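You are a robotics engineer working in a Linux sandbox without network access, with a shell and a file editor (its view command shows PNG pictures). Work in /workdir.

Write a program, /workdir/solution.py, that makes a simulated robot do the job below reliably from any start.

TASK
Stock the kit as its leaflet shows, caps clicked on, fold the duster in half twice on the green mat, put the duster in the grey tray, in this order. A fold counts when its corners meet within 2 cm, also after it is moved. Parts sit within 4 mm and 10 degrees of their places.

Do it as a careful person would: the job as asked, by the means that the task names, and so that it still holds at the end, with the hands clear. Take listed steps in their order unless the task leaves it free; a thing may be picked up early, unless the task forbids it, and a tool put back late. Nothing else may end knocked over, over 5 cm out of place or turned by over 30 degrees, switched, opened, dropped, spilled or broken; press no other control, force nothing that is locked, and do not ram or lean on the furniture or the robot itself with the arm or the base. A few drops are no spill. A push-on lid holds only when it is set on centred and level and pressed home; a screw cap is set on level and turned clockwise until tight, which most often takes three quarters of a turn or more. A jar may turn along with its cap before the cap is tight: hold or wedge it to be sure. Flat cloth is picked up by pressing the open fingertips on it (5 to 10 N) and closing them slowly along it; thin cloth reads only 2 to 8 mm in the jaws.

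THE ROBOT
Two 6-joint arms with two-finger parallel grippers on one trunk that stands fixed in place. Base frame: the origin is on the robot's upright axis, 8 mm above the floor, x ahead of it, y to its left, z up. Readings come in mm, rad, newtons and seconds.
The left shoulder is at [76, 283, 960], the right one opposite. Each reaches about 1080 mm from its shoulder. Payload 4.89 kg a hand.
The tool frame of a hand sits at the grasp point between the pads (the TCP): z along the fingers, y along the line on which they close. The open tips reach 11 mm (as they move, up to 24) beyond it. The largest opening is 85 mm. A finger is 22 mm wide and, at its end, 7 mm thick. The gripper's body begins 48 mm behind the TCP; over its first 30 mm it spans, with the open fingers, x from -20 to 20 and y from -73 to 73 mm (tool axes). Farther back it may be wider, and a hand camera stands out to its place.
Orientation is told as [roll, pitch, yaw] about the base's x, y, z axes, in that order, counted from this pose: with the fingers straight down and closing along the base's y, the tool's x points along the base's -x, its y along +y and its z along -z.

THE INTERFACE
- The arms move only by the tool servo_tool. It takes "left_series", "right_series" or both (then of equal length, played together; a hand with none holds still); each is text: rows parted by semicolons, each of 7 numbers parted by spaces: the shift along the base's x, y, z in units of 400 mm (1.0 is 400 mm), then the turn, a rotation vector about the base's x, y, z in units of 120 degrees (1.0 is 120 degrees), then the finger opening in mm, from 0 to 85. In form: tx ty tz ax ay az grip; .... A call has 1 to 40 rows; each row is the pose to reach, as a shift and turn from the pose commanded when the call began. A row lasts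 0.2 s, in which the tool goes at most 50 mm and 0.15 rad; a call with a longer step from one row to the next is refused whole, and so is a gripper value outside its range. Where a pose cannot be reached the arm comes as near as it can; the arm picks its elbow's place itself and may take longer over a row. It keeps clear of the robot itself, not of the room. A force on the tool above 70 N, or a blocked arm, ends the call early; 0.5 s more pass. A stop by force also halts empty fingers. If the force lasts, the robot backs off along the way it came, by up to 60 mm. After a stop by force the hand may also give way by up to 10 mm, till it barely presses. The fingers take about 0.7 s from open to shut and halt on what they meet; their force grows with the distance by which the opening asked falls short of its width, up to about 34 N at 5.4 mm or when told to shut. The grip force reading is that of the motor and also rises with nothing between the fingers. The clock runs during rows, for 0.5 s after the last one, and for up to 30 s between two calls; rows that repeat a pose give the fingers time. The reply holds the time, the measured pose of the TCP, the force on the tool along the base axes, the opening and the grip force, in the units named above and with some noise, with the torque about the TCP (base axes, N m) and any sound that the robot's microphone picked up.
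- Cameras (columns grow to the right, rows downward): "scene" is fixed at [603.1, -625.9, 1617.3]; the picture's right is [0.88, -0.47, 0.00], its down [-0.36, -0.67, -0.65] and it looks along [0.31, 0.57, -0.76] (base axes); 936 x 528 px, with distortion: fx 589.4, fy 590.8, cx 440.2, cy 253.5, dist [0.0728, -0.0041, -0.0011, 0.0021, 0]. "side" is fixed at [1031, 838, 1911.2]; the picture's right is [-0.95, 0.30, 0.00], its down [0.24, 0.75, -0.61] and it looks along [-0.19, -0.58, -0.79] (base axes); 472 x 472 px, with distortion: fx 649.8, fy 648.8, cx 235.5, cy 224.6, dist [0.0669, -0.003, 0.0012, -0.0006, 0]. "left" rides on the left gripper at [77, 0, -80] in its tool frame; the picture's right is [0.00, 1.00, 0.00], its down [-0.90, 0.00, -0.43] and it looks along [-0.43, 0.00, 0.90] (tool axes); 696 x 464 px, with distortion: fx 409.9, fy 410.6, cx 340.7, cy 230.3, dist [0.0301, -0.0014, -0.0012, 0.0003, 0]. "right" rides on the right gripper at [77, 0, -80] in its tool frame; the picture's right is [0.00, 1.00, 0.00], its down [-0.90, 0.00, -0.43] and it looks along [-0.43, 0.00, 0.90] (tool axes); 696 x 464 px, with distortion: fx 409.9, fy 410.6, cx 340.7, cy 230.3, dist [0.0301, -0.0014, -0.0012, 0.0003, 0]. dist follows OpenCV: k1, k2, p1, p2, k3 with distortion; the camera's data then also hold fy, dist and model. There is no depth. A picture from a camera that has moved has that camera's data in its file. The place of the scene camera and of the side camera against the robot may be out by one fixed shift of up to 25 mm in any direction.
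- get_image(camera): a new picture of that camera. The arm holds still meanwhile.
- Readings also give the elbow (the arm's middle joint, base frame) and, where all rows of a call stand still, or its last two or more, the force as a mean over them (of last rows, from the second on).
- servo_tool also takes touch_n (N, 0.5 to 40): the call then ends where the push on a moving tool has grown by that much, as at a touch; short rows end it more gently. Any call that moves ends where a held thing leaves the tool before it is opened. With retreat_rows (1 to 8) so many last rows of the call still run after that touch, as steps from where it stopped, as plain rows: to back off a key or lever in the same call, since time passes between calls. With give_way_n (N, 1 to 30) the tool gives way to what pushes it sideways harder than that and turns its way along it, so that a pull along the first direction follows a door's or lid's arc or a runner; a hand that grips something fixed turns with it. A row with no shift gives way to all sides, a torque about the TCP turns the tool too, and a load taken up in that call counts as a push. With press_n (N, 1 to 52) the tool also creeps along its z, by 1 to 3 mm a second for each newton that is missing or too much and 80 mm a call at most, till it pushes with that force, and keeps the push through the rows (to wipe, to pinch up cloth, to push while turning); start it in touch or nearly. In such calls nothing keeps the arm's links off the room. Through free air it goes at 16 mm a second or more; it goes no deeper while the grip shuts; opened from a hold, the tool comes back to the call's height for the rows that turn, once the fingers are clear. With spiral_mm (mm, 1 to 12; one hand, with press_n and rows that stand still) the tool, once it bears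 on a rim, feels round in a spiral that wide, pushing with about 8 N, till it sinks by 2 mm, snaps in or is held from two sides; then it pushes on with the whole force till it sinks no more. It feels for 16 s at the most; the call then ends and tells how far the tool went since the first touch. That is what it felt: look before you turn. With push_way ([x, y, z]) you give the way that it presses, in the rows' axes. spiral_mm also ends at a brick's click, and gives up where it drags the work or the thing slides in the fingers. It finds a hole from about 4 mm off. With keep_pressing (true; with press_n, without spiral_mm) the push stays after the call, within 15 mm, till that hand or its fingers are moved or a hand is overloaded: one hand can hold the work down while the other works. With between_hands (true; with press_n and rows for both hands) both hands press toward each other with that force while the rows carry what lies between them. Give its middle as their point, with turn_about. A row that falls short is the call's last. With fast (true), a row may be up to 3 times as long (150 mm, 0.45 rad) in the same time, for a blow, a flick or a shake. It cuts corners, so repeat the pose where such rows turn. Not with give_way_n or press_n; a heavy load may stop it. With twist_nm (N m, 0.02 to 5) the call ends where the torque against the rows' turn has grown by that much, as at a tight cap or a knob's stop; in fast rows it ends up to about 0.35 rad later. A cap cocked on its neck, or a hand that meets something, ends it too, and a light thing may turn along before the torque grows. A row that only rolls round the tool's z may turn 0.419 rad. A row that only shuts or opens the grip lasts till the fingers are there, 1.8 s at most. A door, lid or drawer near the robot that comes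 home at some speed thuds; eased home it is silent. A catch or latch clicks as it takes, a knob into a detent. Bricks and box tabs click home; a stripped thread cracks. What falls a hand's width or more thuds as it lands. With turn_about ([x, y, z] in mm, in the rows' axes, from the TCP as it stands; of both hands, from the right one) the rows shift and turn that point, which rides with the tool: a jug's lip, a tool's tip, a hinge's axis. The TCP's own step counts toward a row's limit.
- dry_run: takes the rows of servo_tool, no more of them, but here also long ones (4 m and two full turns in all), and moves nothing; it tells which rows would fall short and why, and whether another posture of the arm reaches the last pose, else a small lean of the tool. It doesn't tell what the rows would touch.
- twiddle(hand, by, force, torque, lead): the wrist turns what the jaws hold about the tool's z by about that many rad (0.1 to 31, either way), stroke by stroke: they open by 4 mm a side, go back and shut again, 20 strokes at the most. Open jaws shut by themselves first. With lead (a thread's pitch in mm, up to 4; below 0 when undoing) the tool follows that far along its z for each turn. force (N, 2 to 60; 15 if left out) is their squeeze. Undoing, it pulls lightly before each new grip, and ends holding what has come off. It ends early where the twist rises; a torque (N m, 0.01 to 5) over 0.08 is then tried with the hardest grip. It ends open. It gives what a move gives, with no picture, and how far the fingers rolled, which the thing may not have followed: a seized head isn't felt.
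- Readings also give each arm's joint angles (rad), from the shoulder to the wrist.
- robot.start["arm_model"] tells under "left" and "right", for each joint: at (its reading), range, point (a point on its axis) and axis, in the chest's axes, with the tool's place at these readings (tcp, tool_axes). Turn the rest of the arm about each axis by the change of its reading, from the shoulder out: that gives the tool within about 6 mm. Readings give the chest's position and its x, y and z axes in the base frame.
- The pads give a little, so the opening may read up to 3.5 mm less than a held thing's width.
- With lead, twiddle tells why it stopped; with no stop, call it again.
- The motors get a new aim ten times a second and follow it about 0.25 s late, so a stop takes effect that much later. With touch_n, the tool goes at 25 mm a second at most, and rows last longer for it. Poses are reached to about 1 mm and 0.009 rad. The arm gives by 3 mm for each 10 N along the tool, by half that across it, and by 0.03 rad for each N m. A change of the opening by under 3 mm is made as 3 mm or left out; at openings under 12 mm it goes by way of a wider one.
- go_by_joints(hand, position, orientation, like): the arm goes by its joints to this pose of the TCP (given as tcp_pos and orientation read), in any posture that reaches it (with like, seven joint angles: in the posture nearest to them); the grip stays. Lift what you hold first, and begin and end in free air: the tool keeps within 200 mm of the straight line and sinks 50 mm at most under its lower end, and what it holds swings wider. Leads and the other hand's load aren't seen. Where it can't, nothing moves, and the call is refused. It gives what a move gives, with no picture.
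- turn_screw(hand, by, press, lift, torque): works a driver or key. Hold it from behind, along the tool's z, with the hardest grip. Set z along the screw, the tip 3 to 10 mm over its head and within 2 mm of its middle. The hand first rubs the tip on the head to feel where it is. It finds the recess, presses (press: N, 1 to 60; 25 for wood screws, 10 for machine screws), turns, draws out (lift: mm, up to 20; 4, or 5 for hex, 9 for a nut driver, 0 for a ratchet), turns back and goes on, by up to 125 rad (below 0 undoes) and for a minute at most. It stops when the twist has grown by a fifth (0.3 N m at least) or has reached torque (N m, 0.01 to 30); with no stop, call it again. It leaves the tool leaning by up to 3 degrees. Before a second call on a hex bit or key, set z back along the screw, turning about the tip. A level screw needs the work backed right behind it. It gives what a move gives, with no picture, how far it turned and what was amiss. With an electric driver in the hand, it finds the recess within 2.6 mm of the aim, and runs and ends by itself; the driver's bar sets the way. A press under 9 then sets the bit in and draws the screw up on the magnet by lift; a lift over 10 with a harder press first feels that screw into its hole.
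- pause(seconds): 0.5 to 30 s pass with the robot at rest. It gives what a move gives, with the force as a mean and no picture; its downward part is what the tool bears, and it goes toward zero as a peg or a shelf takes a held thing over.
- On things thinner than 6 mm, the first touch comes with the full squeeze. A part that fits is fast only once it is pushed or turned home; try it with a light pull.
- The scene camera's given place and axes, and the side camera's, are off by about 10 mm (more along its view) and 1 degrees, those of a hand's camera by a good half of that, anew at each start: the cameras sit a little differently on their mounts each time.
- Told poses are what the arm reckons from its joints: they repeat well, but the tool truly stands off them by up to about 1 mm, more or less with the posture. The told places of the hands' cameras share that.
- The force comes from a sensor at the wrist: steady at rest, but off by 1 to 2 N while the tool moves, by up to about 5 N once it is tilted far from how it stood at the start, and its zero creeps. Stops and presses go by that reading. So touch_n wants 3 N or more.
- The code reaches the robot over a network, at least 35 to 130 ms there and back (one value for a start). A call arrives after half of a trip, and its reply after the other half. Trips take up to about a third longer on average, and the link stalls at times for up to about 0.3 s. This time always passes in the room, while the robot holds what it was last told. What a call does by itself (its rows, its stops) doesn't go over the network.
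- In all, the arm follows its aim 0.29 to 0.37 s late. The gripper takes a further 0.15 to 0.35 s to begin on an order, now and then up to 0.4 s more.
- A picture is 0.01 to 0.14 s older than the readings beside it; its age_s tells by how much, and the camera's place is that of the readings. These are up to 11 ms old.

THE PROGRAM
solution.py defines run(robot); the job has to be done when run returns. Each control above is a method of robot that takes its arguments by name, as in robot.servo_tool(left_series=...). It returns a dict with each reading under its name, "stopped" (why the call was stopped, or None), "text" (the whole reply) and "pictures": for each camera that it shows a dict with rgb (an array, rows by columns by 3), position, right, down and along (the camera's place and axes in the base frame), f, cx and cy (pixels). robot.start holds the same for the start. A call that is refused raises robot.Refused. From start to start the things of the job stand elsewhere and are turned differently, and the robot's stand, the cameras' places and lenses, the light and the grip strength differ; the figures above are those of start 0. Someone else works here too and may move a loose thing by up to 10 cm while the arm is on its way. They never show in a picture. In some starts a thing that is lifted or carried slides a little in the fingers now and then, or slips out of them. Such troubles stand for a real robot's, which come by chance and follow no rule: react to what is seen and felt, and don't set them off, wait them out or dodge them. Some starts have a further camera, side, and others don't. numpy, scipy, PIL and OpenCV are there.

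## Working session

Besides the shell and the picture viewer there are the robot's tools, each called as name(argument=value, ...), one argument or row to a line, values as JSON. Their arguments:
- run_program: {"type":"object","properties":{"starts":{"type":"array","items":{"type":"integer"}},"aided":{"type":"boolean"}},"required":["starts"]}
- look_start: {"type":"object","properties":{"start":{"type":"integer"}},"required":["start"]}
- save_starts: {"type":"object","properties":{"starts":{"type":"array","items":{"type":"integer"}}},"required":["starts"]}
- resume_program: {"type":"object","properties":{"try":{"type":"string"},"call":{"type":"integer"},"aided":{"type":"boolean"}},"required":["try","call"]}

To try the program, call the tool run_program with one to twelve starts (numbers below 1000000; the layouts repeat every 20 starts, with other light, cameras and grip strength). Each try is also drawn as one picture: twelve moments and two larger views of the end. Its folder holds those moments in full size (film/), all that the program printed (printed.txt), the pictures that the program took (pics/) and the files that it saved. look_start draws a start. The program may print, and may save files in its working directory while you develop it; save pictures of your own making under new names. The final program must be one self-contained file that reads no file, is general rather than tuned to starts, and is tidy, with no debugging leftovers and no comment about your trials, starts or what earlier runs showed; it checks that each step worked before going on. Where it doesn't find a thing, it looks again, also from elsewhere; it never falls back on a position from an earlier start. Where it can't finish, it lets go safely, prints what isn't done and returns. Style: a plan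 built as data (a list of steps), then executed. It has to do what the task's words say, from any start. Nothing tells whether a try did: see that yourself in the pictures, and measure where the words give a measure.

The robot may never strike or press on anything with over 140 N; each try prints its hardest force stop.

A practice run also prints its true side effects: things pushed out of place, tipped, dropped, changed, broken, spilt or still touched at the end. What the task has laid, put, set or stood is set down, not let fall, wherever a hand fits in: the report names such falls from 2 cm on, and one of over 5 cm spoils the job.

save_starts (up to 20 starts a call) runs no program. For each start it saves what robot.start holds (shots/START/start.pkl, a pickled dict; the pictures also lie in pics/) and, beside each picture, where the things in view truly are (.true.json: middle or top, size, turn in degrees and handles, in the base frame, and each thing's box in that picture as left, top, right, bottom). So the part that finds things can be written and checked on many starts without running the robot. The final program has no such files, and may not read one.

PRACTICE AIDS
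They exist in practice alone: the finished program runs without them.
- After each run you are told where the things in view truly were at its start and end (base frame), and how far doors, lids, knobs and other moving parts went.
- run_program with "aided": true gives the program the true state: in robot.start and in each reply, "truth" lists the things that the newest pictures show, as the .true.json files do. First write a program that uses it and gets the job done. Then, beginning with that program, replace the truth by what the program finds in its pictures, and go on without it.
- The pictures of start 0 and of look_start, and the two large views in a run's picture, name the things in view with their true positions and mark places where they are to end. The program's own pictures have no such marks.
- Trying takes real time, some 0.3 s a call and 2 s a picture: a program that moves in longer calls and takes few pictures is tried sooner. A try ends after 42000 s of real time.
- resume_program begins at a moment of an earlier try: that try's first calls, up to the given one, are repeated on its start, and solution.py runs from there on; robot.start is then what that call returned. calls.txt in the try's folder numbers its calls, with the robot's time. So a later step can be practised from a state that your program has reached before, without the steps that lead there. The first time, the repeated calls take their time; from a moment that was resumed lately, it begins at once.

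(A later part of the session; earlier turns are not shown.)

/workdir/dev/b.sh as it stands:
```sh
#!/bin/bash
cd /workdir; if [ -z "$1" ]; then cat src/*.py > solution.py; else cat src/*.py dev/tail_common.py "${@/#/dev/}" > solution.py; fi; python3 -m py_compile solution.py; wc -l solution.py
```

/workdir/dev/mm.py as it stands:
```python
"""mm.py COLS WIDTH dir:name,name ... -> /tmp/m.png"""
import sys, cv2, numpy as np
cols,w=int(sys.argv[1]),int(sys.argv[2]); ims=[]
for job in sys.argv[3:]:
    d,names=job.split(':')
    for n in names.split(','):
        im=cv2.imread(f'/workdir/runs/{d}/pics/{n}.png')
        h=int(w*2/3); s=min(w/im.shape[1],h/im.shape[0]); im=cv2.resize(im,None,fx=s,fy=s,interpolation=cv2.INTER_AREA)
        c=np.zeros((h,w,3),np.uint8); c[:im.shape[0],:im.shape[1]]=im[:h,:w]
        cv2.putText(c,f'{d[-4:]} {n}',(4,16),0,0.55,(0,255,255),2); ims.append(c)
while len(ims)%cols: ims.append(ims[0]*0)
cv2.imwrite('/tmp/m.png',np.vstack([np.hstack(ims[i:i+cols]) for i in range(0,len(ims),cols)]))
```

View /tmp/m.png

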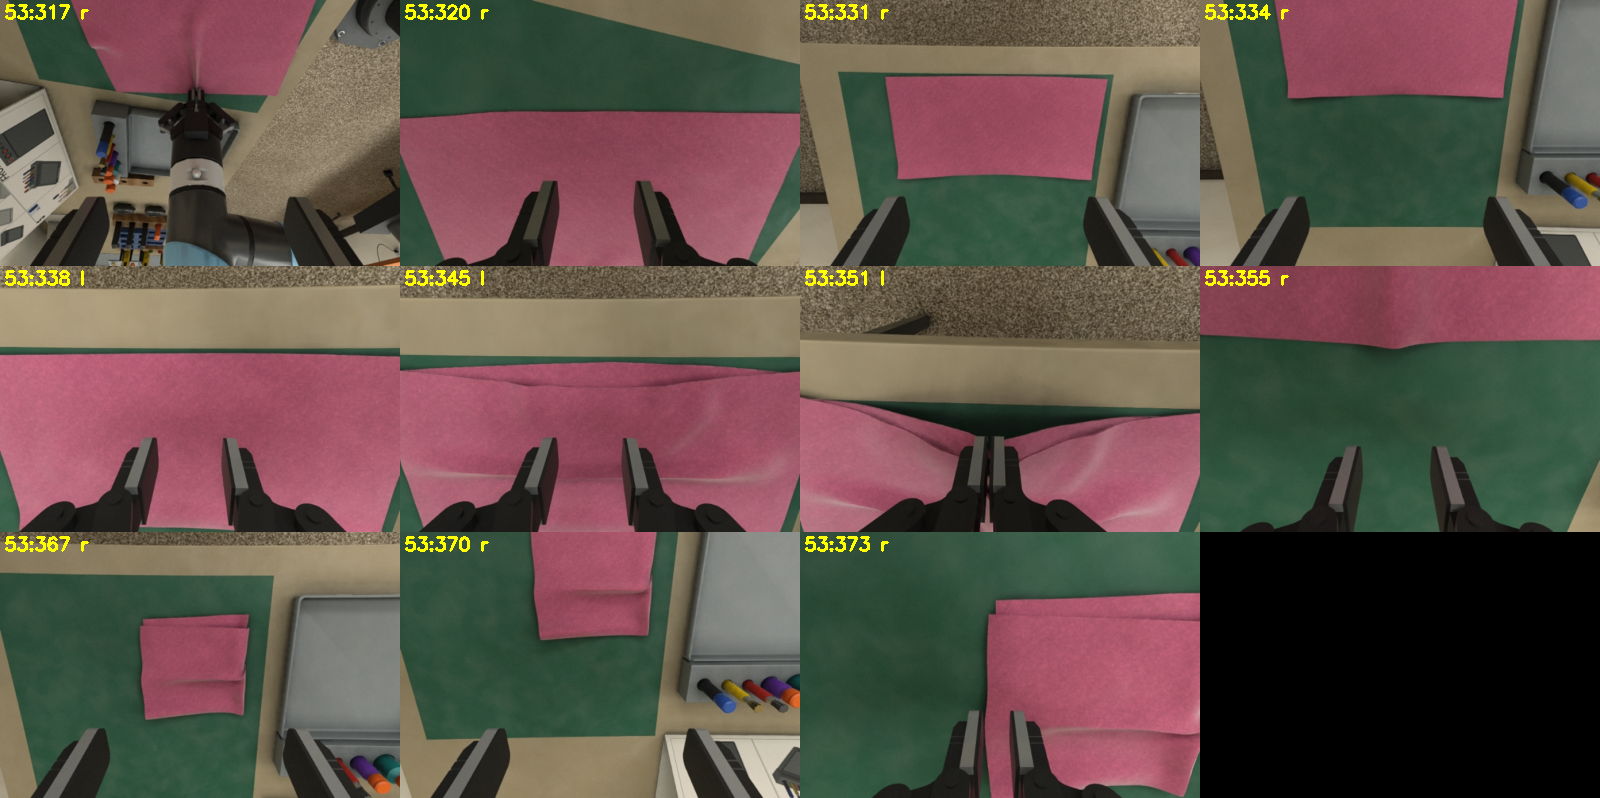

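```bash
cd /workdir/dev; ./b.sh; python3 undef.py x | grep -v "unused local"; cd ..; awk 'length>100' solution.py | wc -l; grep -n "print(\|open(\|truth\|pickle" solution.py; cp solution.py dev/clean_v3.py; md5sum solution.py; diff dev/clean_v2.py solution.py
```

```text
1730 solution.py
undefined []
unused ['__call__', '_', 'run', '__matmul__', '__init__', '__add__']
0
734:    def footprint(self, points):
740:        self.heights = np.maximum(self.heights, self.footprint(points) * height)
776:        covered &= relief.footprint(own)[::2, ::2] == 0
1718:            print(f"Setback in the step '{step.aim}': {trouble}")
1730:    print(f"Not done: {'; '.join(step.aim for step in plan)}." if plan else "The job is done.")
a389727cf01a95543158bb320fa49f6b  solution.py
687a688
> LYING_SLOPE = 0.2
702c703
< WRIST_SHELL = lathe([(-62, 0), (-57, 25), (-44, 44), (-25, 57), (0, 62)], 16)
---
> WRIST_SHELL = lathe(64 * toward(np.linspace(np.pi / 2, np.pi, 8))[:, :2], 36)
807a809,818
> class Lane:
>     """A room in which the hand has to go on by a stroke."""
>     room: Room
>     stroke: np.ndarray
> 
>     def price(self, pose, local):
>         return max(self.room.price(pose + gone, local) for gone in np.linspace(0, self.stroke, 5))
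> 
> 
> @dataclass
819c830
<     if abs(axis[2]) > 0.95:
---
>     if abs(axis[2]) > LYING_SLOPE:
834c845
<         if abs(up @ axis) < 0.95:
---
>         if abs(up @ axis) < LYING_SLOPE:
894a906
> FAR_OUT, RAKE_SLANT, RAKE_STROKE = 1050, 0.45, 120
1110a1123,1145
>     def rake_in(self, part):
>         """Draws a part that is out of reach nearer with a brush's handle; puts the brush back."""
>         brushes = [other for other in self.loose if other.kind.body == HANDLE and other.upright]
>         outward, ways = bearing(part.middle - SHOULDER["left"]), []
>         for brush, side in product(brushes, (-1, 1)):
>             along, draw = toward(outward + side * (RAKE_SLANT + np.array([0, np.pi / 2])))
>             behind = np.min((part.solid() - part.middle) @ draw) - brush.kind.radius - 5
>             foot = part.middle * LEVEL + 9 * along + behind * draw + Z * (self.kit.p[2] + 9.5)
>             room, stroke = self.room(brush), RAKE_STROKE * draw
>             start = Pose(foot, turn(swing(Z, Z / 2 - along)))
>             grasp = plan_grasp(room, brush, start, Lane(room, stroke))
>             if grasp.hold:
>                 price = grasp.price + room.lift_needed(part.solid() + stroke)
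>                 ways.append((price, brush, grasp, stroke))
>         if not ways:
>             raise Setback(f"the {part.kind.name} is out of reach")
>         _, brush, grasp, stroke = min(ways, key=lambda way: way[0])
>         self.take(brush, grasp)
>         self.travel(grasp.leave)
>         self.rig.shift("left", stroke, step=4, touch_n=6)
>         self.let_go()
>         self.survey()
> 
1120a1156,1158
>             if not grasp.hold and norm(part.middle - SHOULDER["left"]) > FAR_OUT:
>                 self.rake_in(part)
>                 continue
1127c1165
<         raise Setback(f"the {kind.name} cannot be turned upright")
---
>         raise Setback(f"the {kind.name} cannot be fetched")
```

save_starts(
  starts=[6004,6024,6044,6064,6084,6104,6124,6144,6164,6184,6204,6224],
)

```text
shots/6004: start.pkl, pics/000_scene.true.json, pics/000_right.true.json, pics/000_left.true.json, pics/000_side.true.json
shots/6024: start.pkl, pics/000_scene.true.json, pics/000_right.true.json, pics/000_left.true.json, pics/000_side.true.json
shots/6044: start.pkl, pics/000_scene.true.json, pics/000_right.true.json, pics/000_left.true.json, pics/000_side.true.json
shots/6064: start.pkl, pics/000_scene.true.json, pics/000_right.true.json, pics/000_left.true.json, pics/000_side.true.json
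shots/6084: start.pkl, pics/000_scene.true.json, pics/000_right.true.json, pics/000_left.true.json, pics/000_side.true.json
shots/6104: start.pkl, pics/000_scene.true.json, pics/000_right.true.json, pics/000_left.true.json, pics/000_side.true.json
shots/6124: start.pkl, pics/000_scene.true.json, pics/000_right.true.json, pics/000_left.true.json, pics/000_side.true.json
shots/6144: start.pkl, pics/000_scene.true.json, pics/000_right.true.json, pics/000_left.true.json, pics/000_side.true.json
shots/6164: start.pkl, pics/000_scene.true.json, pics/000_right.true.json, pics/000_left.true.json, pics/000_side.true.json
shots/6184: start.pkl, pics/000_scene.true.json, pics/000_right.true.json, pics/000_left.true.json, pics/000_side.true.json
shots/6204: start.pkl, pics/000_scene.true.json, pics/000_right.true.json, pics/000_left.true.json, pics/000_side.true.json
shots/6224: start.pkl, pics/000_scene.true.json, pics/000_right.true.json, pics/000_left.true.json, pics/000_side.true.json
```

```bash
cd /workdir; python3 dev/variants.py | grep "^4 .*83[0-9], "
```

```text
4 6 [4084, 4164, 6084, 6124, 6144, 6224] (833, 'bottle cap') [ 567. -215.  727.]
```

run_program(
  starts=[6084,6124,5004,5014,5015,5017,5019,5082,5075,5028,5030,5033],
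)

```text
start 6084: the program ran to its end; ended at 756 s after 423 calls; force stops 0; side effects: none; picture: runs/090_start6084/film.png
truly, at the start (base frame, mm): contact cleaner bottle middle [959.0, 324.0, 767.0], turned -121.0 degrees; screen cleaner bottle middle [609.0, 290.0, 767.0], turned 22.0 degrees; swab tube middle [709.0, 342.0, 767.0], turned -177.0 degrees; soft brush middle [809.0, 297.0, 785.0], turned -117.0 degrees; brass brush middle [863.0, 270.0, 785.0], turned -117.0 degrees; contact pen middle [916.0, 243.0, 782.0], turned -117.0 degrees; bottle cap middle [891.0, 402.0, 736.0], turned 32.0 degrees; bottle cap middle [1132.0, 198.0, 736.0], turned 37.0 degrees; bottle cap middle [726.0, 431.0, 736.0], turned -23.0 degrees; pen cap middle [824.0, 389.0, 736.0], turned -76.0 degrees; duster middle [567.0, -215.0, 730.0], its own corners [[462.0, -7.0, 729.0], [352.0, -315.0, 729.0], [672.0, -416.0, 729.0], [771.0, -132.0, 729.0]], 96% lying open; green mat top [557.0, -221.0, 728.0], turned -122.0 degrees; grey tray top [691.0, 119.0, 731.0], turned -122.0 degrees; cleaning kit middle [719.0, 102.0, 747.0], turned -122.0 degrees; brush holder middle [863.0, 270.0, 741.0], turned -117.0 degrees; small microphone middle [834.0, 519.0, 742.0], turned -125.0 degrees
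truly, at the end (base frame, mm): contact cleaner bottle middle [868.0, 120.0, 775.0], turned -133.0 degrees; screen cleaner bottle middle [844.0, 80.0, 775.0], turned 58.0 degrees; swab tube middle [822.0, 44.0, 775.0], turned -129.0 degrees; soft brush middle [804.0, 17.0, 787.0], turned -74.0 degrees; brass brush middle [787.0, -11.0, 787.0], turned -87.0 degrees; contact pen middle [768.0, -43.0, 784.0], turned -56.0 degrees; bottle cap middle [844.0, 80.0, 812.0], turned 49.0 degrees; bottle cap middle [822.0, 44.0, 812.0], turned 70.0 degrees; bottle cap middle [868.0, 120.0, 812.0], turned -21.0 degrees; pen cap middle [768.0, -43.0, 826.0], turned -154.0 degrees; duster middle [680.0, 113.0, 735.0], its own corners [[578.0, 74.0, 732.0], [571.0, 74.0, 736.0], [574.0, 71.0, 735.0], [581.0, 70.0, 733.0]], 26% lying open; green mat top [557.0, -221.0, 728.0], turned -122.0 degrees; grey tray top [691.0, 119.0, 731.0], turned -122.0 degrees
The job is done.

start 6124: the program ran to its end; ended at 585 s after 374 calls; force stops 0; side effects: none; picture: runs/090_start6124/film.png
truly, at the start (base frame, mm): contact cleaner bottle middle [959.0, 324.0, 767.0], turned -121.0 degrees; screen cleaner bottle middle [609.0, 290.0, 767.0], turned 22.0 degrees; swab tube middle [709.0, 342.0, 767.0], turned -177.0 degrees; soft brush middle [809.0, 297.0, 785.0], turned -117.0 degrees; brass brush middle [863.0, 270.0, 785.0], turned -117.0 degrees; contact pen middle [916.0, 243.0, 782.0], turned -117.0 degrees; bottle cap middle [891.0, 402.0, 736.0], turned 32.0 degrees; bottle cap middle [1132.0, 198.0, 736.0], turned 37.0 degrees; bottle cap middle [726.0, 431.0, 736.0], turned -23.0 degrees; pen cap middle [824.0, 389.0, 736.0], turned -76.0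 degrees; duster middle [567.0, -215.0, 729.0], its own corners [[462.0, -7.0, 729.0], [352.0, -315.0, 728.0], [672.0, -416.0, 728.0], [771.0, -132.0, 728.0]], 96% lying open; green mat top [557.0, -221.0, 727.0], turned -122.0 degrees; grey tray top [691.0, 119.0, 731.0], turned -122.0 degrees; cleaning kit middle [719.0, 102.0, 747.0], turned -122.0 degrees
truly, at the end (base frame, mm): contact cleaner bottle middle [868.0, 120.0, 775.0], turned -132.0 degrees; screen cleaner bottle middle [844.0, 80.0, 775.0], turned 53.0 degrees; swab tube middle [822.0, 45.0, 775.0], turned -129.0 degrees; soft brush middle [809.0, 298.0, 785.0], turned -117.0 degrees; brass brush middle [863.0, 270.0, 785.0], turned -117.0 degrees; contact pen middle [916.0, 243.0, 782.0], turned -117.0 degrees; bottle cap middle [868.0, 120.0, 812.0], turned 33.0 degrees; bottle cap middle [844.0, 80.0, 812.0], turned 64.0 degrees; bottle cap middle [662.0, 251.0, 742.0], turned 107.0 degrees; pen cap middle [824.0, 389.0, 736.0], turned -76.0 degrees; duster middle [567.0, -215.0, 729.0], its own corners [[462.0, -7.0, 729.0], [352.0, -315.0, 728.0], [672.0, -416.0, 728.0], [771.0, -132.0, 728.0]], 96% lying open; green mat top [557.0, -221.0, 727.0], turned -122.0 degrees; grey tray top [691.0, 119.0, 731.0], turned -122.0 degrees
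Setback in the step 'fit the bottle cap at socket 1': the bottle cap is not in its place
Setback in the step 'fit the bottle cap at socket 3': the bottle cap is not where it was
Setback in the step 'fit the bottle cap at socket 3': the bottle cap is not where it was
Setback in the step 'fit the bottle cap at socket 3': the bottle cap is not where it was
Setback in the step 'fit the bottle cap at socket 3': the bottle cap is not where it was
Not done: fit the bottle cap at socket 3; fit the red brush at socket 4; fit the yellow brush at socket 5; fit the pen at socket 6; fit the pen cap at socket 6; find the duster; fold the duster in half; fold the duster in half again; lay the duster in the tray.

start 5004: the program ran to its end; ended at 651 s after 396 calls; force stops 0; side effects: none; picture: runs/090_start5004/film.png
truly, at the start (base frame, mm): contact cleaner bottle middle [626.0, 589.0, 774.0], turned -76.0 degrees; screen cleaner bottle middle [403.0, 317.0, 774.0], turned 67.0 degrees; swab tube middle [437.0, 425.0, 774.0], turned -132.0 degrees; soft brush middle [539.0, 464.0, 792.0], turned -72.0 degrees; brass brush middle [596.0, 483.0, 792.0], turned -72.0 degrees; contact pen middle [653.0, 502.0, 789.0], turned -72.0 degrees; bottle cap middle [523.0, 596.0, 743.0], turned 77.0 degrees; bottle cap middle [838.0, 622.0, 743.0], turned 82.0 degrees; bottle cap middle [386.0, 500.0, 743.0], turned 22.0 degrees; pen cap middle [485.0, 540.0, 743.0], turned -31.0 degrees; duster middle [730.0, -69.0, 736.0], its own corners [[509.0, 4.0, 736.0], [649.0, -292.0, 735.0], [946.0, -138.0, 735.0], [816.0, 134.0, 735.0]], 96% lying open; green mat top [727.0, -81.0, 734.0], turned -77.0 degrees; grey tray top [582.0, 255.0, 738.0], turned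 -77.0 degrees; brush holder middle [596.0, 483.0, 748.0], turned -72.0 degrees; small microphone middle [509.0, 664.0, 749.0], turned -75.0 degrees; small microphone middle [400.0, 638.0, 749.0], turned -80.0 degrees
truly, at the end (base frame, mm): contact cleaner bottle middle [706.0, 380.0, 782.0], turned -94.0 degrees; screen cleaner bottle middle [717.0, 335.0, 782.0], turned 1.0 degrees; swab tube middle [726.0, 294.0, 782.0], turned 138.0 degrees; soft brush middle [734.0, 261.0, 794.0], turned -150.0 degrees; brass brush middle [742.0, 229.0, 794.0], turned -144.0 degrees; contact pen middle [750.0, 195.0, 791.0], turned -149.0 degrees; bottle cap middle [706.0, 380.0, 819.0], turned 5.0 degrees; bottle cap middle [726.0, 294.0, 819.0], turned 34.0 degrees; bottle cap middle [717.0, 335.0, 819.0], turned -62.0 degrees; pen cap middle [750.0, 195.0, 832.0], turned -51.0 degrees; duster middle [577.0, 245.0, 741.0], its own corners [[528.0, 146.0, 739.0], [525.0, 143.0, 744.0], [529.0, 143.0, 742.0], [532.0, 145.0, 740.0]], 26% lying open; green mat top [727.0, -81.0, 734.0], turned -77.0 degrees; grey tray top [582.0, 255.0, 738.0], turned -77.0 degrees; small microphone middle [400.0, 638.0, 749.0], turned -80.0 degrees; small microphone middle [509.0, 664.0, 749.0], turned -75.0 degrees; brush holder middle [596.0, 483.0, 748.0], turned -72.0 degrees
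The job is done.

start 5014: the program ran to its end; ended at 662 s after 406 calls; force stops 0; side effects: none; picture: runs/090_start5014/film.png
truly, at the start (base frame, mm): contact cleaner bottle middle [538.0, 260.0, 780.0], turned 92.0 degrees; screen cleaner bottle middle [615.0, 291.0, 780.0], turned -157.0 degrees; swab tube middle [932.0, 198.0, 780.0], turned -75.0 degrees; soft brush middle [700.0, 261.0, 798.0], turned -134.0 degrees; brass brush middle [744.0, 220.0, 798.0], turned -134.0 degrees; contact pen middle [787.0, 179.0, 795.0], turned -134.0 degrees; bottle cap middle [859.0, 192.0, 749.0], turned -73.0 degrees; bottle cap middle [627.0, 356.0, 749.0], turned -21.0 degrees; bottle cap middle [497.0, 128.0, 749.0], turned 77.0 degrees; pen cap middle [739.0, 336.0, 749.0], turned -98.0 degrees; duster middle [607.0, -305.0, 743.0], its own corners [[459.0, -125.0, 742.0], [419.0, -450.0, 742.0], [753.0, -479.0, 742.0], [788.0, -179.0, 742.0]], 96% lying open; green mat top [599.0, -330.0, 741.0], turned -105.0 degrees; grey tray top [628.0, 35.0, 744.0], turned -105.0 degrees; brush holder middle [744.0, 220.0, 754.0], turned -134.0 degrees; small microphone middle [646.0, 459.0, 755.0], turned -108.0 degrees; cleaning kit middle [659.0, 27.0, 760.0], turned -105.0 degrees
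truly, at the end (base frame, mm): contact cleaner bottle middle [796.0, 88.0, 788.0], turned 80.0 degrees; screen cleaner bottle middle [786.0, 43.0, 788.0], turned 119.0 degrees; swab tube middle [775.0, 3.0, 788.0], turned -174.0 degrees; soft brush middle [766.0, -31.0, 800.0], turned 136.0 degrees; brass brush middle [757.0, -62.0, 800.0], turned 148.0 degrees; contact pen middle [749.0, -97.0, 797.0], turned 121.0 degrees; bottle cap middle [796.0, 88.0, 825.0], turned -123.0 degrees; bottle cap middle [786.0, 43.0, 825.0], turned -87.0 degrees; bottle cap middle [775.0, 3.0, 825.0], turned 10.0 degrees; pen cap middle [749.0, -97.0, 839.0], turned -145.0 degrees; duster middle [620.0, 26.0, 748.0], its own corners [[535.0, -39.0, 745.0], [527.0, -41.0, 749.0], [531.0, -44.0, 748.0], [537.0, -43.0, 746.0]], 26% lying open; green mat top [599.0, -330.0, 741.0], turned -105.0 degrees; grey tray top [628.0, 35.0, 744.0], turned -105.0 degrees; spare battery pack middle [662.0, 579.0, 783.0], turned -105.0 degrees; small microphone middle [646.0, 459.0, 755.0], turned -108.0 degrees; spare battery pack middle [712.0, 566.0, 783.0], turned -105.0 degrees
The job is done.

start 5015: the program ran to its end; ended at 482 s after 337 calls; force stops 0; side effects: none; picture: runs/090_start5015/film.png
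truly, at the start (base frame, mm): contact cleaner bottle middle [490.0, 381.0, 770.0], turned -4.0 degrees; screen cleaner bottle middle [425.0, 295.0, 770.0], turned -52.0 degrees; swab tube middle [569.0, 342.0, 770.0], turned 67.0 degrees; soft brush middle [637.0, 391.0, 788.0], turned -89.0 degrees; brass brush middle [697.0, 393.0, 788.0], turned -89.0 degrees; contact pen middle [757.0, 394.0, 785.0], turned -89.0 degrees; bottle cap middle [474.0, 474.0, 739.0], turned 113.0 degrees; bottle cap middle [541.0, 519.0, 739.0], turned 151.0 degrees; bottle cap middle [615.0, 524.0, 739.0], turned -122.0 degrees; pen cap middle [829.0, 468.0, 739.0], turned -83.0 degrees; duster middle [737.0, -159.0, 732.0], its own corners [[529.0, -56.0, 732.0], [625.0, -369.0, 731.0], [942.0, -257.0, 732.0], [850.0, 30.0, 731.0]], 96% lying open; green mat top [726.0, -176.0, 731.0], turned -82.0 degrees; grey tray top [610.0, 171.0, 734.0], turned -82.0 degrees; small microphone middle [462.0, 569.0, 745.0], turned -85.0 degrees; small microphone middle [573.0, 585.0, 745.0], turned -80.0 degrees; spare battery pack middle [430.0, 686.0, 773.0], turned -82.0 degrees
truly, at the end (base frame, mm): contact cleaner bottle middle [745.0, 286.0, 778.0], turned -10.0 degrees; screen cleaner bottle middle [752.0, 239.0, 778.0], turned -105.0 degrees; swab tube middle [757.0, 198.0, 778.0], turned -18.0 degrees; soft brush middle [637.0, 391.0, 788.0], turned -89.0 degrees; brass brush middle [697.0, 393.0, 788.0], turned -89.0 degrees; contact pen middle [757.0, 394.0, 785.0], turned -89.0 degrees; bottle cap middle [752.0, 239.0, 815.0], turned 41.0 degrees; bottle cap middle [764.0, 164.0, 779.0], turned 34.0 degrees; bottle cap middle [745.0, 286.0, 815.0], turned 123.0 degrees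; pen cap middle [829.0, 468.0, 739.0], turned -83.0 degrees; duster middle [737.0, -159.0, 732.0], its own corners [[529.0, -56.0, 732.0], [625.0, -369.0, 731.0], [942.0, -257.0, 732.0], [850.0, 30.0, 731.0]], 96% lying open; green mat top [726.0, -176.0, 731.0], turned -82.0 degrees; grey tray top [610.0, 171.0, 734.0], turned -82.0 degrees; small microphone middle [462.0, 569.0, 745.0], turned -85.0 degrees; spare battery pack middle [430.0, 686.0, 773.0], turned -82.0 degrees; spare battery pack middle [481.0, 693.0, 773.0], turned -82.0 degrees
Setback in the step 'fit the bottle cap at socket 1': the bottle cap is not in the jaws
Setback in the step 'fit the bottle cap at socket 3': the bottle cap is not in its place
Setback in the step 'fit the bottle cap at socket 3': the bottle cap is not where it was
Setback in the step 'fit the bottle cap at socket 3': the bottle cap is not where it was
Setback in the step 'fit the bottle cap at socket 3': the bottle cap is not where it was
Not done: fit the bottle cap at socket 3; fit the red brush at socket 4; fit the yellow brush at socket 5; fit the pen at socket 6; fit the pen cap at socket 6; find the duster; fold the duster in half; fold the duster in half again; lay the duster in the tray.

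start 5017: the program ran to its end; ended at 656 s after 411 calls; force stops 0; side effects: none; picture: runs/090_start5017/film.png
truly, at the start (base frame, mm): contact cleaner bottle middle [670.0, 396.0, 779.0], turned 18.0 degrees; screen cleaner bottle middle [806.0, 422.0, 779.0], turned 2.0 degrees; swab tube middle [723.0, 390.0, 779.0], turned 104.0 degrees; soft brush middle [641.0, 298.0, 797.0], turned -88.0 degrees; brass brush middle [701.0, 300.0, 797.0], turned -88.0 degrees; contact pen middle [761.0, 302.0, 794.0], turned -88.0 degrees; bottle cap middle [777.0, 364.0, 748.0], turned 106.0 degrees; bottle cap middle [469.0, 274.0, 748.0], turned -22.0 degrees; bottle cap middle [618.0, 386.0, 748.0], turned 22.0 degrees; pen cap middle [566.0, 302.0, 748.0], turned -30.0 degrees; duster middle [671.0, -243.0, 741.0], its own corners [[475.0, -118.0, 741.0], [537.0, -439.0, 740.0], [864.0, -363.0, 740.0], [805.0, -68.0, 740.0]], 97% lying open; green mat top [672.0, -243.0, 739.0], turned -89.0 degrees; grey tray top [601.0, 116.0, 743.0], turned -89.0 degrees; brush holder middle [701.0, 300.0, 753.0], turned -88.0 degrees; small microphone middle [617.0, 531.0, 754.0], turned -87.0 degrees; small microphone middle [729.0, 533.0, 754.0], turned -85.0 degrees
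truly, at the end (base frame, mm): contact cleaner bottle middle [750.0, 212.0, 787.0], turned -1.0 degrees; screen cleaner bottle middle [751.0, 167.0, 787.0], turned -82.0 degrees; swab tube middle [751.0, 124.0, 787.0], turned 8.0 degrees; soft brush middle [752.0, 90.0, 799.0], turned -160.0 degrees; brass brush middle [752.0, 58.0, 799.0], turned -148.0 degrees; contact pen middle [753.0, 22.0, 796.0], turned -163.0 degrees; bottle cap middle [751.0, 167.0, 824.0], turned -22.0 degrees; bottle cap middle [751.0, 124.0, 824.0], turned -64.0 degrees; bottle cap middle [750.0, 212.0, 824.0], turned 2.0 degrees; pen cap middle [753.0, 22.0, 838.0], turned -132.0 degrees; duster middle [598.0, 108.0, 746.0], its own corners [[533.0, 19.0, 744.0], [528.0, 16.0, 748.0], [531.0, 17.0, 747.0], [537.0, 19.0, 745.0]], 26% lying open; green mat top [672.0, -243.0, 739.0], turned -89.0 degrees; grey tray top [601.0, 116.0, 743.0], turned -89.0 degrees; spare battery pack middle [488.0, 649.0, 782.0], turned -89.0 degrees; spare battery pack middle [540.0, 650.0, 782.0], turned -89.0 degrees; small microphone middle [505.0, 530.0, 754.0], turned -92.0 degrees
The job is done.

start 5019: the program ran to its end; ended at 665 s after 400 calls; force stops 0; side effects: none; picture: runs/090_start5019/film.png
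truly, at the start (base frame, mm): contact cleaner bottle middle [438.0, 512.0, 777.0], turned 43.0 degrees; screen cleaner bottle middle [536.0, 595.0, 777.0], turned -32.0 degrees; swab tube middle [542.0, 537.0, 777.0], turned 141.0 degrees; soft brush middle [614.0, 462.0, 795.0], turned -91.0 degrees; brass brush middle [674.0, 461.0, 795.0], turned -91.0 degrees; contact pen middle [734.0, 460.0, 792.0], turned -91.0 degrees; bottle cap middle [779.0, 569.0, 746.0], turned -127.0 degrees; bottle cap middle [710.0, 597.0, 746.0], turned -176.0 degrees; bottle cap middle [461.0, 447.0, 746.0], turned 112.0 degrees; pen cap middle [446.0, 622.0, 746.0], turned 98.0 degrees; duster middle [670.0, -63.0, 740.0], its own corners [[466.0, 49.0, 739.0], [550.0, -268.0, 739.0], [871.0, -169.0, 739.0], [791.0, 122.0, 739.0]], 97% lying open; green mat top [670.0, -72.0, 738.0], turned -84.0 degrees; grey tray top [569.0, 279.0, 741.0], turned -84.0 degrees; small microphone middle [549.0, 695.0, 752.0], turned -82.0 degrees; small microphone middle [437.0, 683.0, 752.0], turned -87.0 degrees; brush holder middle [674.0, 461.0, 751.0], turned -91.0 degrees
truly, at the end (base frame, mm): contact cleaner bottle middle [708.0, 388.0, 785.0], turned 74.0 degrees; screen cleaner bottle middle [713.0, 342.0, 785.0], turned -146.0 degrees; swab tube middle [717.0, 301.0, 785.0], turned 33.0 degrees; soft brush middle [721.0, 266.0, 797.0], turned -174.0 degrees; brass brush middle [724.0, 234.0, 797.0], turned -169.0 degrees; contact pen middle [728.0, 198.0, 794.0], turned -176.0 degrees; bottle cap middle [713.0, 342.0, 823.0], turned 155.0 degrees; bottle cap middle [708.0, 388.0, 823.0], turned -146.0 degrees; bottle cap middle [717.0, 301.0, 823.0], turned 28.0 degrees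; pen cap middle [728.0, 198.0, 836.0], turned -135.0 degrees; duster middle [562.0, 272.0, 745.0], its own corners [[503.0, 179.0, 742.0], [498.0, 174.0, 747.0], [503.0, 175.0, 745.0], [508.0, 177.0, 744.0]], 26% lying open; green mat top [670.0, -72.0, 738.0], turned -84.0 degrees; grey tray top [569.0, 279.0, 741.0], turned -84.0 degrees; small microphone middle [437.0, 683.0, 752.0], turned -87.0 degrees; small microphone middle [549.0, 695.0, 752.0], turned -82.0 degrees; spare battery pack middle [410.0, 801.0, 780.0], turned -84.0 degrees
The job is done.

start 5082: the program ran to its end; ended at 732 s after 431 calls; force stops 0; side effects: none; picture: runs/090_start5082/film.png
truly, at the start (base frame, mm): contact cleaner bottle middle [907.0, 378.0, 767.0], turned -166.0 degrees; screen cleaner bottle middle [1021.0, 310.0, 767.0], turned 39.0 degrees; swab tube middle [981.0, 368.0, 767.0], turned 114.0 degrees; soft brush middle [880.0, 225.0, 785.0], turned -92.0 degrees; brass brush middle [940.0, 222.0, 785.0], turned -92.0 degrees; contact pen middle [1000.0, 220.0, 782.0], turned -92.0 degrees; bottle cap middle [765.0, 303.0, 736.0], turned -81.0 degrees; bottle cap middle [845.0, 315.0, 736.0], turned -167.0 degrees; bottle cap middle [710.0, 404.0, 736.0], turned 50.0 degrees; pen cap middle [691.0, 210.0, 736.0], turned -172.0 degrees; duster middle [822.0, -283.0, 730.0], its own corners [[641.0, -136.0, 729.0], [666.0, -463.0, 729.0], [1000.0, -424.0, 729.0], [974.0, -124.0, 729.0]], 96% lying open; green mat top [822.0, -308.0, 728.0], turned -94.0 degrees; grey tray top [780.0, 55.0, 731.0], turned -94.0 degrees; small microphone middle [717.0, 475.0, 742.0], turned -97.0 degrees; spare battery pack middle [710.0, 596.0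, 770.0], turned -94.0 degrees; small microphone middle [829.0, 468.0, 742.0], turned -92.0 degrees
truly, at the end (base frame, mm): contact cleaner bottle middle [935.0, 140.0, 775.0], turned 147.0 degrees; screen cleaner bottle middle [933.0, 93.0, 775.0], turned -39.0 degrees; swab tube middle [930.0, 51.0, 775.0], turned 36.0 degrees; soft brush middle [928.0, 18.0, 787.0], turned -158.0 degrees; brass brush middle [926.0, -14.0, 787.0], turned -50.0 degrees; contact pen middle [924.0, -50.0, 784.0], turned -65.0 degrees; bottle cap middle [935.0, 140.0, 812.0], turned -100.0 degrees; bottle cap middle [933.0, 93.0, 812.0], turned 134.0 degrees; bottle cap middle [930.0, 51.0, 812.0], turned -34.0 degrees; pen cap middle [924.0, -50.0, 826.0], turned -164.0 degrees; duster middle [769.0, 40.0, 734.0], its own corners [[694.0, -41.0, 732.0], [683.0, -30.0, 737.0], [690.0, -41.0, 736.0], [694.0, -41.0, 734.0]], 27% lying open; green mat top [822.0, -308.0, 728.0], turned -94.0 degrees; grey tray top [780.0, 55.0, 731.0], turned -94.0 degrees; spare battery pack middle [710.0, 596.0, 770.0], turned -94.0 degrees; small microphone middle [717.0, 475.0, 742.0], turned -97.0 degrees; spare battery pack middle [762.0, 593.0, 770.0], turned -94.0 degrees
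The job is done.

start 5075: the program ran to its end; ended at 749 s after 439 calls; force stops 0; side effects: none; picture: runs/090_start5075/film.png
truly, at the start (base frame, mm): contact cleaner bottle middle [660.0, 254.0, 767.0], turned -4.0 degrees; screen cleaner bottle middle [595.0, 168.0, 767.0], turned -52.0 degrees; swab tube middle [739.0, 215.0, 767.0], turned 67.0 degrees; soft brush middle [807.0, 264.0, 785.0], turned -89.0 degrees; brass brush middle [867.0, 266.0, 785.0], turned -89.0 degrees; contact pen middle [927.0, 267.0, 782.0], turned -89.0 degrees; bottle cap middle [644.0, 346.0, 736.0], turned 113.0 degrees; bottle cap middle [711.0, 392.0, 736.0], turned 151.0 degrees; bottle cap middle [785.0, 397.0, 736.0], turned -122.0 degrees; pen cap middle [999.0, 341.0, 736.0], turned -83.0 degrees; duster middle [907.0, -286.0, 730.0], its own corners [[698.0, -183.0, 729.0], [795.0, -496.0, 729.0], [1112.0, -384.0, 729.0], [1020.0, -97.0, 729.0]], 96% lying open; green mat top [896.0, -303.0, 728.0], turned -82.0 degrees; grey tray top [780.0, 44.0, 731.0], turned -82.0 degrees; small microphone middle [632.0, 442.0, 742.0], turned -85.0 degrees; small microphone middle [743.0, 458.0, 742.0], turned -80.0 degrees; brush holder middle [867.0, 266.0, 741.0], turned -89.0 degrees
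truly, at the end (base frame, mm): contact cleaner bottle middle [915.0, 159.0, 775.0], turned -1.0 degrees; screen cleaner bottle middle [921.0, 113.0, 775.0], turned -106.0 degrees; swab tube middle [927.0, 72.0, 775.0], turned 20.0 degrees; soft brush middle [933.0, 37.0, 787.0], turned -155.0 degrees; brass brush middle [937.0, 5.0, 787.0], turned -172.0 degrees; contact pen middle [942.0, -30.0, 784.0], turned -71.0 degrees; bottle cap middle [921.0, 113.0, 814.0], turned 59.0 degrees; bottle cap middle [927.0, 72.0, 813.0], turned 84.0 degrees; bottle cap middle [915.0, 159.0, 813.0], turned 155.0 degrees; pen cap middle [942.0, -30.0, 826.0], turned 164.0 degrees; duster middle [768.0, 34.0, 735.0], its own corners [[712.0, -61.0, 732.0], [695.0, -52.0, 737.0], [705.0, -63.0, 736.0], [710.0, -61.0, 734.0]], 27% lying open; green mat top [896.0, -303.0, 728.0], turned -82.0 degrees; grey tray top [780.0, 44.0, 731.0], turned -82.0 degrees; spare battery pack middle [600.0, 559.0, 770.0], turned -82.0 degrees; spare battery pack middle [651.0, 566.0, 770.0], turned -82.0 degrees; small microphone middle [632.0, 442.0, 742.0], turned -85.0 degrees
Setback in the step 'fit the bottle cap at socket 1': the bottle cap is not in the jaws
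The job is done.

start 5028: the program ran to its end; ended at 678 s after 402 calls; force stops 0; side effects: none; picture: runs/090_start5028/film.png
truly, at the start (base frame, mm): contact cleaner bottle middle [588.0, 429.0, 783.0], turned 37.0 degrees; screen cleaner bottle middle [489.0, 293.0, 783.0], turned -172.0 degrees; swab tube middle [487.0, 402.0, 783.0], turned -144.0 degrees; soft brush middle [670.0, 255.0, 801.0], turned -74.0 degrees; brass brush middle [727.0, 272.0, 801.0], turned -74.0 degrees; contact pen middle [785.0, 289.0, 798.0], turned -74.0 degrees; bottle cap middle [782.0, 366.0, 752.0], turned -128.0 degrees; bottle cap middle [608.0, 345.0, 752.0], turned 3.0 degrees; bottle cap middle [609.0, 251.0, 752.0], turned -161.0 degrees; pen cap middle [553.0, 362.0, 752.0], turned 36.0 degrees; duster middle [641.0, -256.0, 745.0], its own corners [[444.0, -130.0, 745.0], [507.0, -452.0, 744.0], [833.0, -375.0, 744.0], [774.0, -80.0, 744.0]], 97% lying open; green mat top [641.0, -282.0, 743.0], turned -89.0 degrees; grey tray top [568.0, 77.0, 747.0], turned -89.0 degrees; brush holder middle [727.0, 272.0, 757.0], turned -74.0 degrees; small microphone middle [581.0, 493.0, 758.0], turned -87.0 degrees; small microphone middle [469.0, 490.0, 758.0], turned -92.0 degrees
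truly, at the end (base frame, mm): contact cleaner bottle middle [715.0, 174.0, 791.0], turned 7.0 degrees; screen cleaner bottle middle [716.0, 129.0, 791.0], turned 116.0 degrees; swab tube middle [718.0, 87.0, 791.0], turned 114.0 degrees; soft brush middle [718.0, 52.0, 803.0], turned -140.0 degrees; brass brush middle [719.0, 20.0, 803.0], turned -134.0 degrees; contact pen middle [720.0, -16.0, 800.0], turned -150.0 degrees; bottle cap middle [718.0, 87.0, 828.0], turned -158.0 degrees; bottle cap middle [715.0, 174.0, 828.0], turned -54.0 degrees; bottle cap middle [716.0, 129.0, 828.0], turned 145.0 degrees; pen cap middle [720.0, -16.0, 841.0], turned -127.0 degrees; duster middle [560.0, 66.0, 750.0], its own corners [[495.0, -21.0, 748.0], [489.0, -25.0, 752.0], [494.0, -25.0, 750.0], [500.0, -24.0, 749.0]], 26% lying open; green mat top [641.0, -282.0, 743.0], turned -89.0 degrees; grey tray top [568.0, 77.0, 747.0], turned -89.0 degrees; spare battery pack middle [451.0, 609.0, 786.0], turned -89.0 degrees; spare battery pack middle [503.0, 611.0, 786.0], turned -89.0 degrees; spare battery pack middle [555.0, 612.0, 786.0], turned -89.0 degrees
The job is done.

start 5030: the program ran to its end; ended at 693 s after 407 calls; force stops 0; side effects: none; picture: runs/090_start5030/film.png
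truly, at the start (base frame, mm): contact cleaner bottle middle [713.0, 219.0, 781.0], turned 66.0 degrees; screen cleaner bottle middle [917.0, 216.0, 781.0], turned -80.0 degrees; swab tube middle [872.0, 149.0, 781.0], turned -129.0 degrees; soft brush middle [765.0, 110.0, 799.0], turned -106.0 degrees; brass brush middle [823.0, 93.0, 799.0], turned -106.0 degrees; contact pen middle [880.0, 76.0, 796.0], turned -106.0 degrees; bottle cap middle [650.0, 214.0, 750.0], turned 172.0 degrees; bottle cap middle [638.0, 115.0, 750.0], turned -44.0 degrees; bottle cap middle [586.0, 118.0, 750.0], turned -67.0 degrees; pen cap middle [565.0, -3.0, 750.0], turned 73.0 degrees; duster middle [700.0, -451.0, 743.0], its own corners [[545.0, -277.0, 743.0], [518.0, -603.0, 742.0], [853.0, -618.0, 743.0], [876.0, -317.0, 742.0]], 96% lying open; green mat top [695.0, -442.0, 742.0], turned -102.0 degrees; grey tray top [708.0, -77.0, 745.0], turned -102.0 degrees; small microphone middle [708.0, 348.0, 756.0], turned -105.0 degrees; small microphone middle [818.0, 324.0, 756.0], turned -100.0 degrees; spare battery pack middle [719.0, 468.0, 784.0], turned -102.0 degrees
truly, at the end (base frame, mm): contact cleaner bottle middle [874.0, -17.0, 789.0], turned 48.0 degrees; screen cleaner bottle middle [865.0, -61.0, 789.0], turned -164.0 degrees; swab tube middle [855.0, -103.0, 789.0], turned -141.0 degrees; soft brush middle [849.0, -136.0, 801.0], turned -172.0 degrees; brass brush middle [842.0, -168.0, 801.0], turned -94.0 degrees; contact pen middle [834.0, -203.0, 798.0], turned -93.0 degrees; bottle cap middle [865.0, -61.0, 826.0], turned 106.0 degrees; bottle cap middle [855.0, -103.0, 826.0], turned -110.0 degrees; bottle cap middle [874.0, -17.0, 826.0],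 turned -66.0 degrees; pen cap middle [834.0, -203.0, 840.0], turned -170.0 degrees; duster middle [699.0, -86.0, 749.0], its own corners [[617.0, -158.0, 746.0], [609.0, -160.0, 750.0], [614.0, -160.0, 748.0], [620.0, -160.0, 747.0]], 26% lying open; green mat top [695.0, -442.0, 742.0], turned -102.0 degrees; grey tray top [708.0, -77.0, 745.0], turned -102.0 degrees; spare battery pack middle [719.0, 468.0, 784.0], turned -102.0 degrees; spare battery pack middle [769.0, 457.0, 784.0], turned -102.0 degrees; small microphone middle [708.0, 348.0, 756.0], turned -105.0 degrees
The job is done.

start 5033: the program ran to its end; ended at 611 s after 376 calls; force stops 0; side effects: none; picture: runs/090_start5033/film.png
truly, at the start (base frame, mm): contact cleaner bottle middle [743.0, 351.0, 781.0], turned 115.0 degrees; screen cleaner bottle middle [592.0, 304.0, 781.0], turned -23.0 degrees; swab tube middle [883.0, 256.0, 781.0], turned -154.0 degrees; soft brush middle [730.0, 189.0, 799.0], turned -97.0 degrees; brass brush middle [790.0, 182.0, 799.0], turned -97.0 degrees; contact pen middle [849.0, 174.0, 796.0], turned -97.0 degrees; bottle cap middle [699.0, 265.0, 750.0], turned 20.0 degrees; bottle cap middle [566.0, 374.0, 750.0], turned 105.0 degrees; bottle cap middle [575.0, 222.0, 750.0], turned -23.0 degrees; pen cap middle [801.0, 246.0, 750.0], turned -173.0 degrees; duster middle [630.0, -329.0, 743.0], its own corners [[462.0, -168.0, 743.0], [461.0, -495.0, 742.0], [796.0, -483.0, 742.0], [795.0, -182.0, 742.0]], 97% lying open; green mat top [631.0, -329.0, 741.0], turned -100.0 degrees; grey tray top [631.0, 37.0, 745.0], turned -100.0 degrees; small microphone middle [727.0, 442.0, 756.0], turned -98.0 degrees; small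 microphone middle [617.0, 462.0, 756.0], turned -103.0 degrees; brush holder middle [790.0, 182.0, 755.0], turned -97.0 degrees
truly, at the end (base frame, mm): contact cleaner bottle middle [795.0, 103.0, 789.0], turned 75.0 degrees; screen cleaner bottle middle [787.0, 58.0, 789.0], turned -106.0 degrees; swab tube middle [780.0, 17.0, 789.0], turned 104.0 degrees; soft brush middle [774.0, -17.0, 801.0], turned -175.0 degrees; brass brush middle [768.0, -49.0, 801.0], turned -172.0 degrees; contact pen middle [762.0, -83.0, 798.0], turned 149.0 degrees; bottle cap middle [795.0, 103.0, 826.0], turned -17.0 degrees; bottle cap middle [787.0, 58.0, 826.0], turned 37.0 degrees; bottle cap middle [780.0, 17.0, 826.0], turned -96.0 degrees; pen cap middle [762.0, -83.0, 839.0], turned -132.0 degrees; duster middle [626.0, 29.0, 748.0], its own corners [[539.0, -44.0, 746.0], [541.0, -49.0, 751.0], [547.0, -47.0, 749.0], [547.0, -46.0, 747.0]], 26% lying open; green mat top [631.0, -329.0, 741.0], turned -100.0 degrees; grey tray top [631.0, 37.0, 745.0], turned -100.0 degrees; spare battery pack middle [623.0, 582.0, 784.0], turned -100.0 degrees; spare battery pack middle [674.0, 573.0, 784.0], turned -100.0 degrees; small microphone middle [617.0, 462.0, 756.0], turned -103.0 degrees
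The job is done.
```

```bash
cd /workdir; for s in 6124 5015; do ls runs/090_start$s/pics/*_left.png | xargs -n1 basename | cut -c1-3 | tr '\n' ' '; echo; done; ls runs/078_start3016/pics/*_left.png | xargs -n1 basename | cut -c1-3 | tr '\n' ' '
```

```text
000 005 023 027 030 034 038 041 045 048 052 056 068 077 081 090 099 103 110 123 126 130 137 154 157 160 164 168 171 174 177 181 184 187 191 201 215 222 226 230 248 252 255 258 261 264 267 271 280 289 295 298 301 305 308 312 315 318 321 324 328 331 334 337 340 343 348 351 354 357 360 363 366 369 373 376 379 383 386 389 392 395 399 402 405 408 411 414 
000 005 022 026 029 033 036 040 043 047 050 054 062 074 077 085 095 099 110 122 126 129 137 141 144 147 150 154 157 160 164 172 185 195 198 201 211 220 230 233 236 245 258 261 264 269 272 275 278 281 284 287 291 294 297 300 304 307 311 314 317 320 323 326 330 333 336 340 343 346 350 353 356 359 362 365 368 372 
000 005 022 026 029 033 037 040 044 047 051 055 066 079 083 091 100 104 111 124 127 131 141 153 163 166 169 179 192 195 198 202 205 209 212 215 218 221 225 228 236 247 255 258 261 278 282 291 302 308 312 318 327 330 336 348 351 358 369 372 375 390 393 402 411 421 431 434 463 470 477 504 508 
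```

```bash
cd /workdir; rm -f /tmp/m.png; python3 dev/mm.py 4 400 090_start6124:130_left,137_left,154_left,157_left,305_left,308_left 090_start5015:236_left,245_left,258_left,264_left,287_left,291_left 078_start3016:169_left,179_left,192_left,198_left
```

```text
(no output)
```

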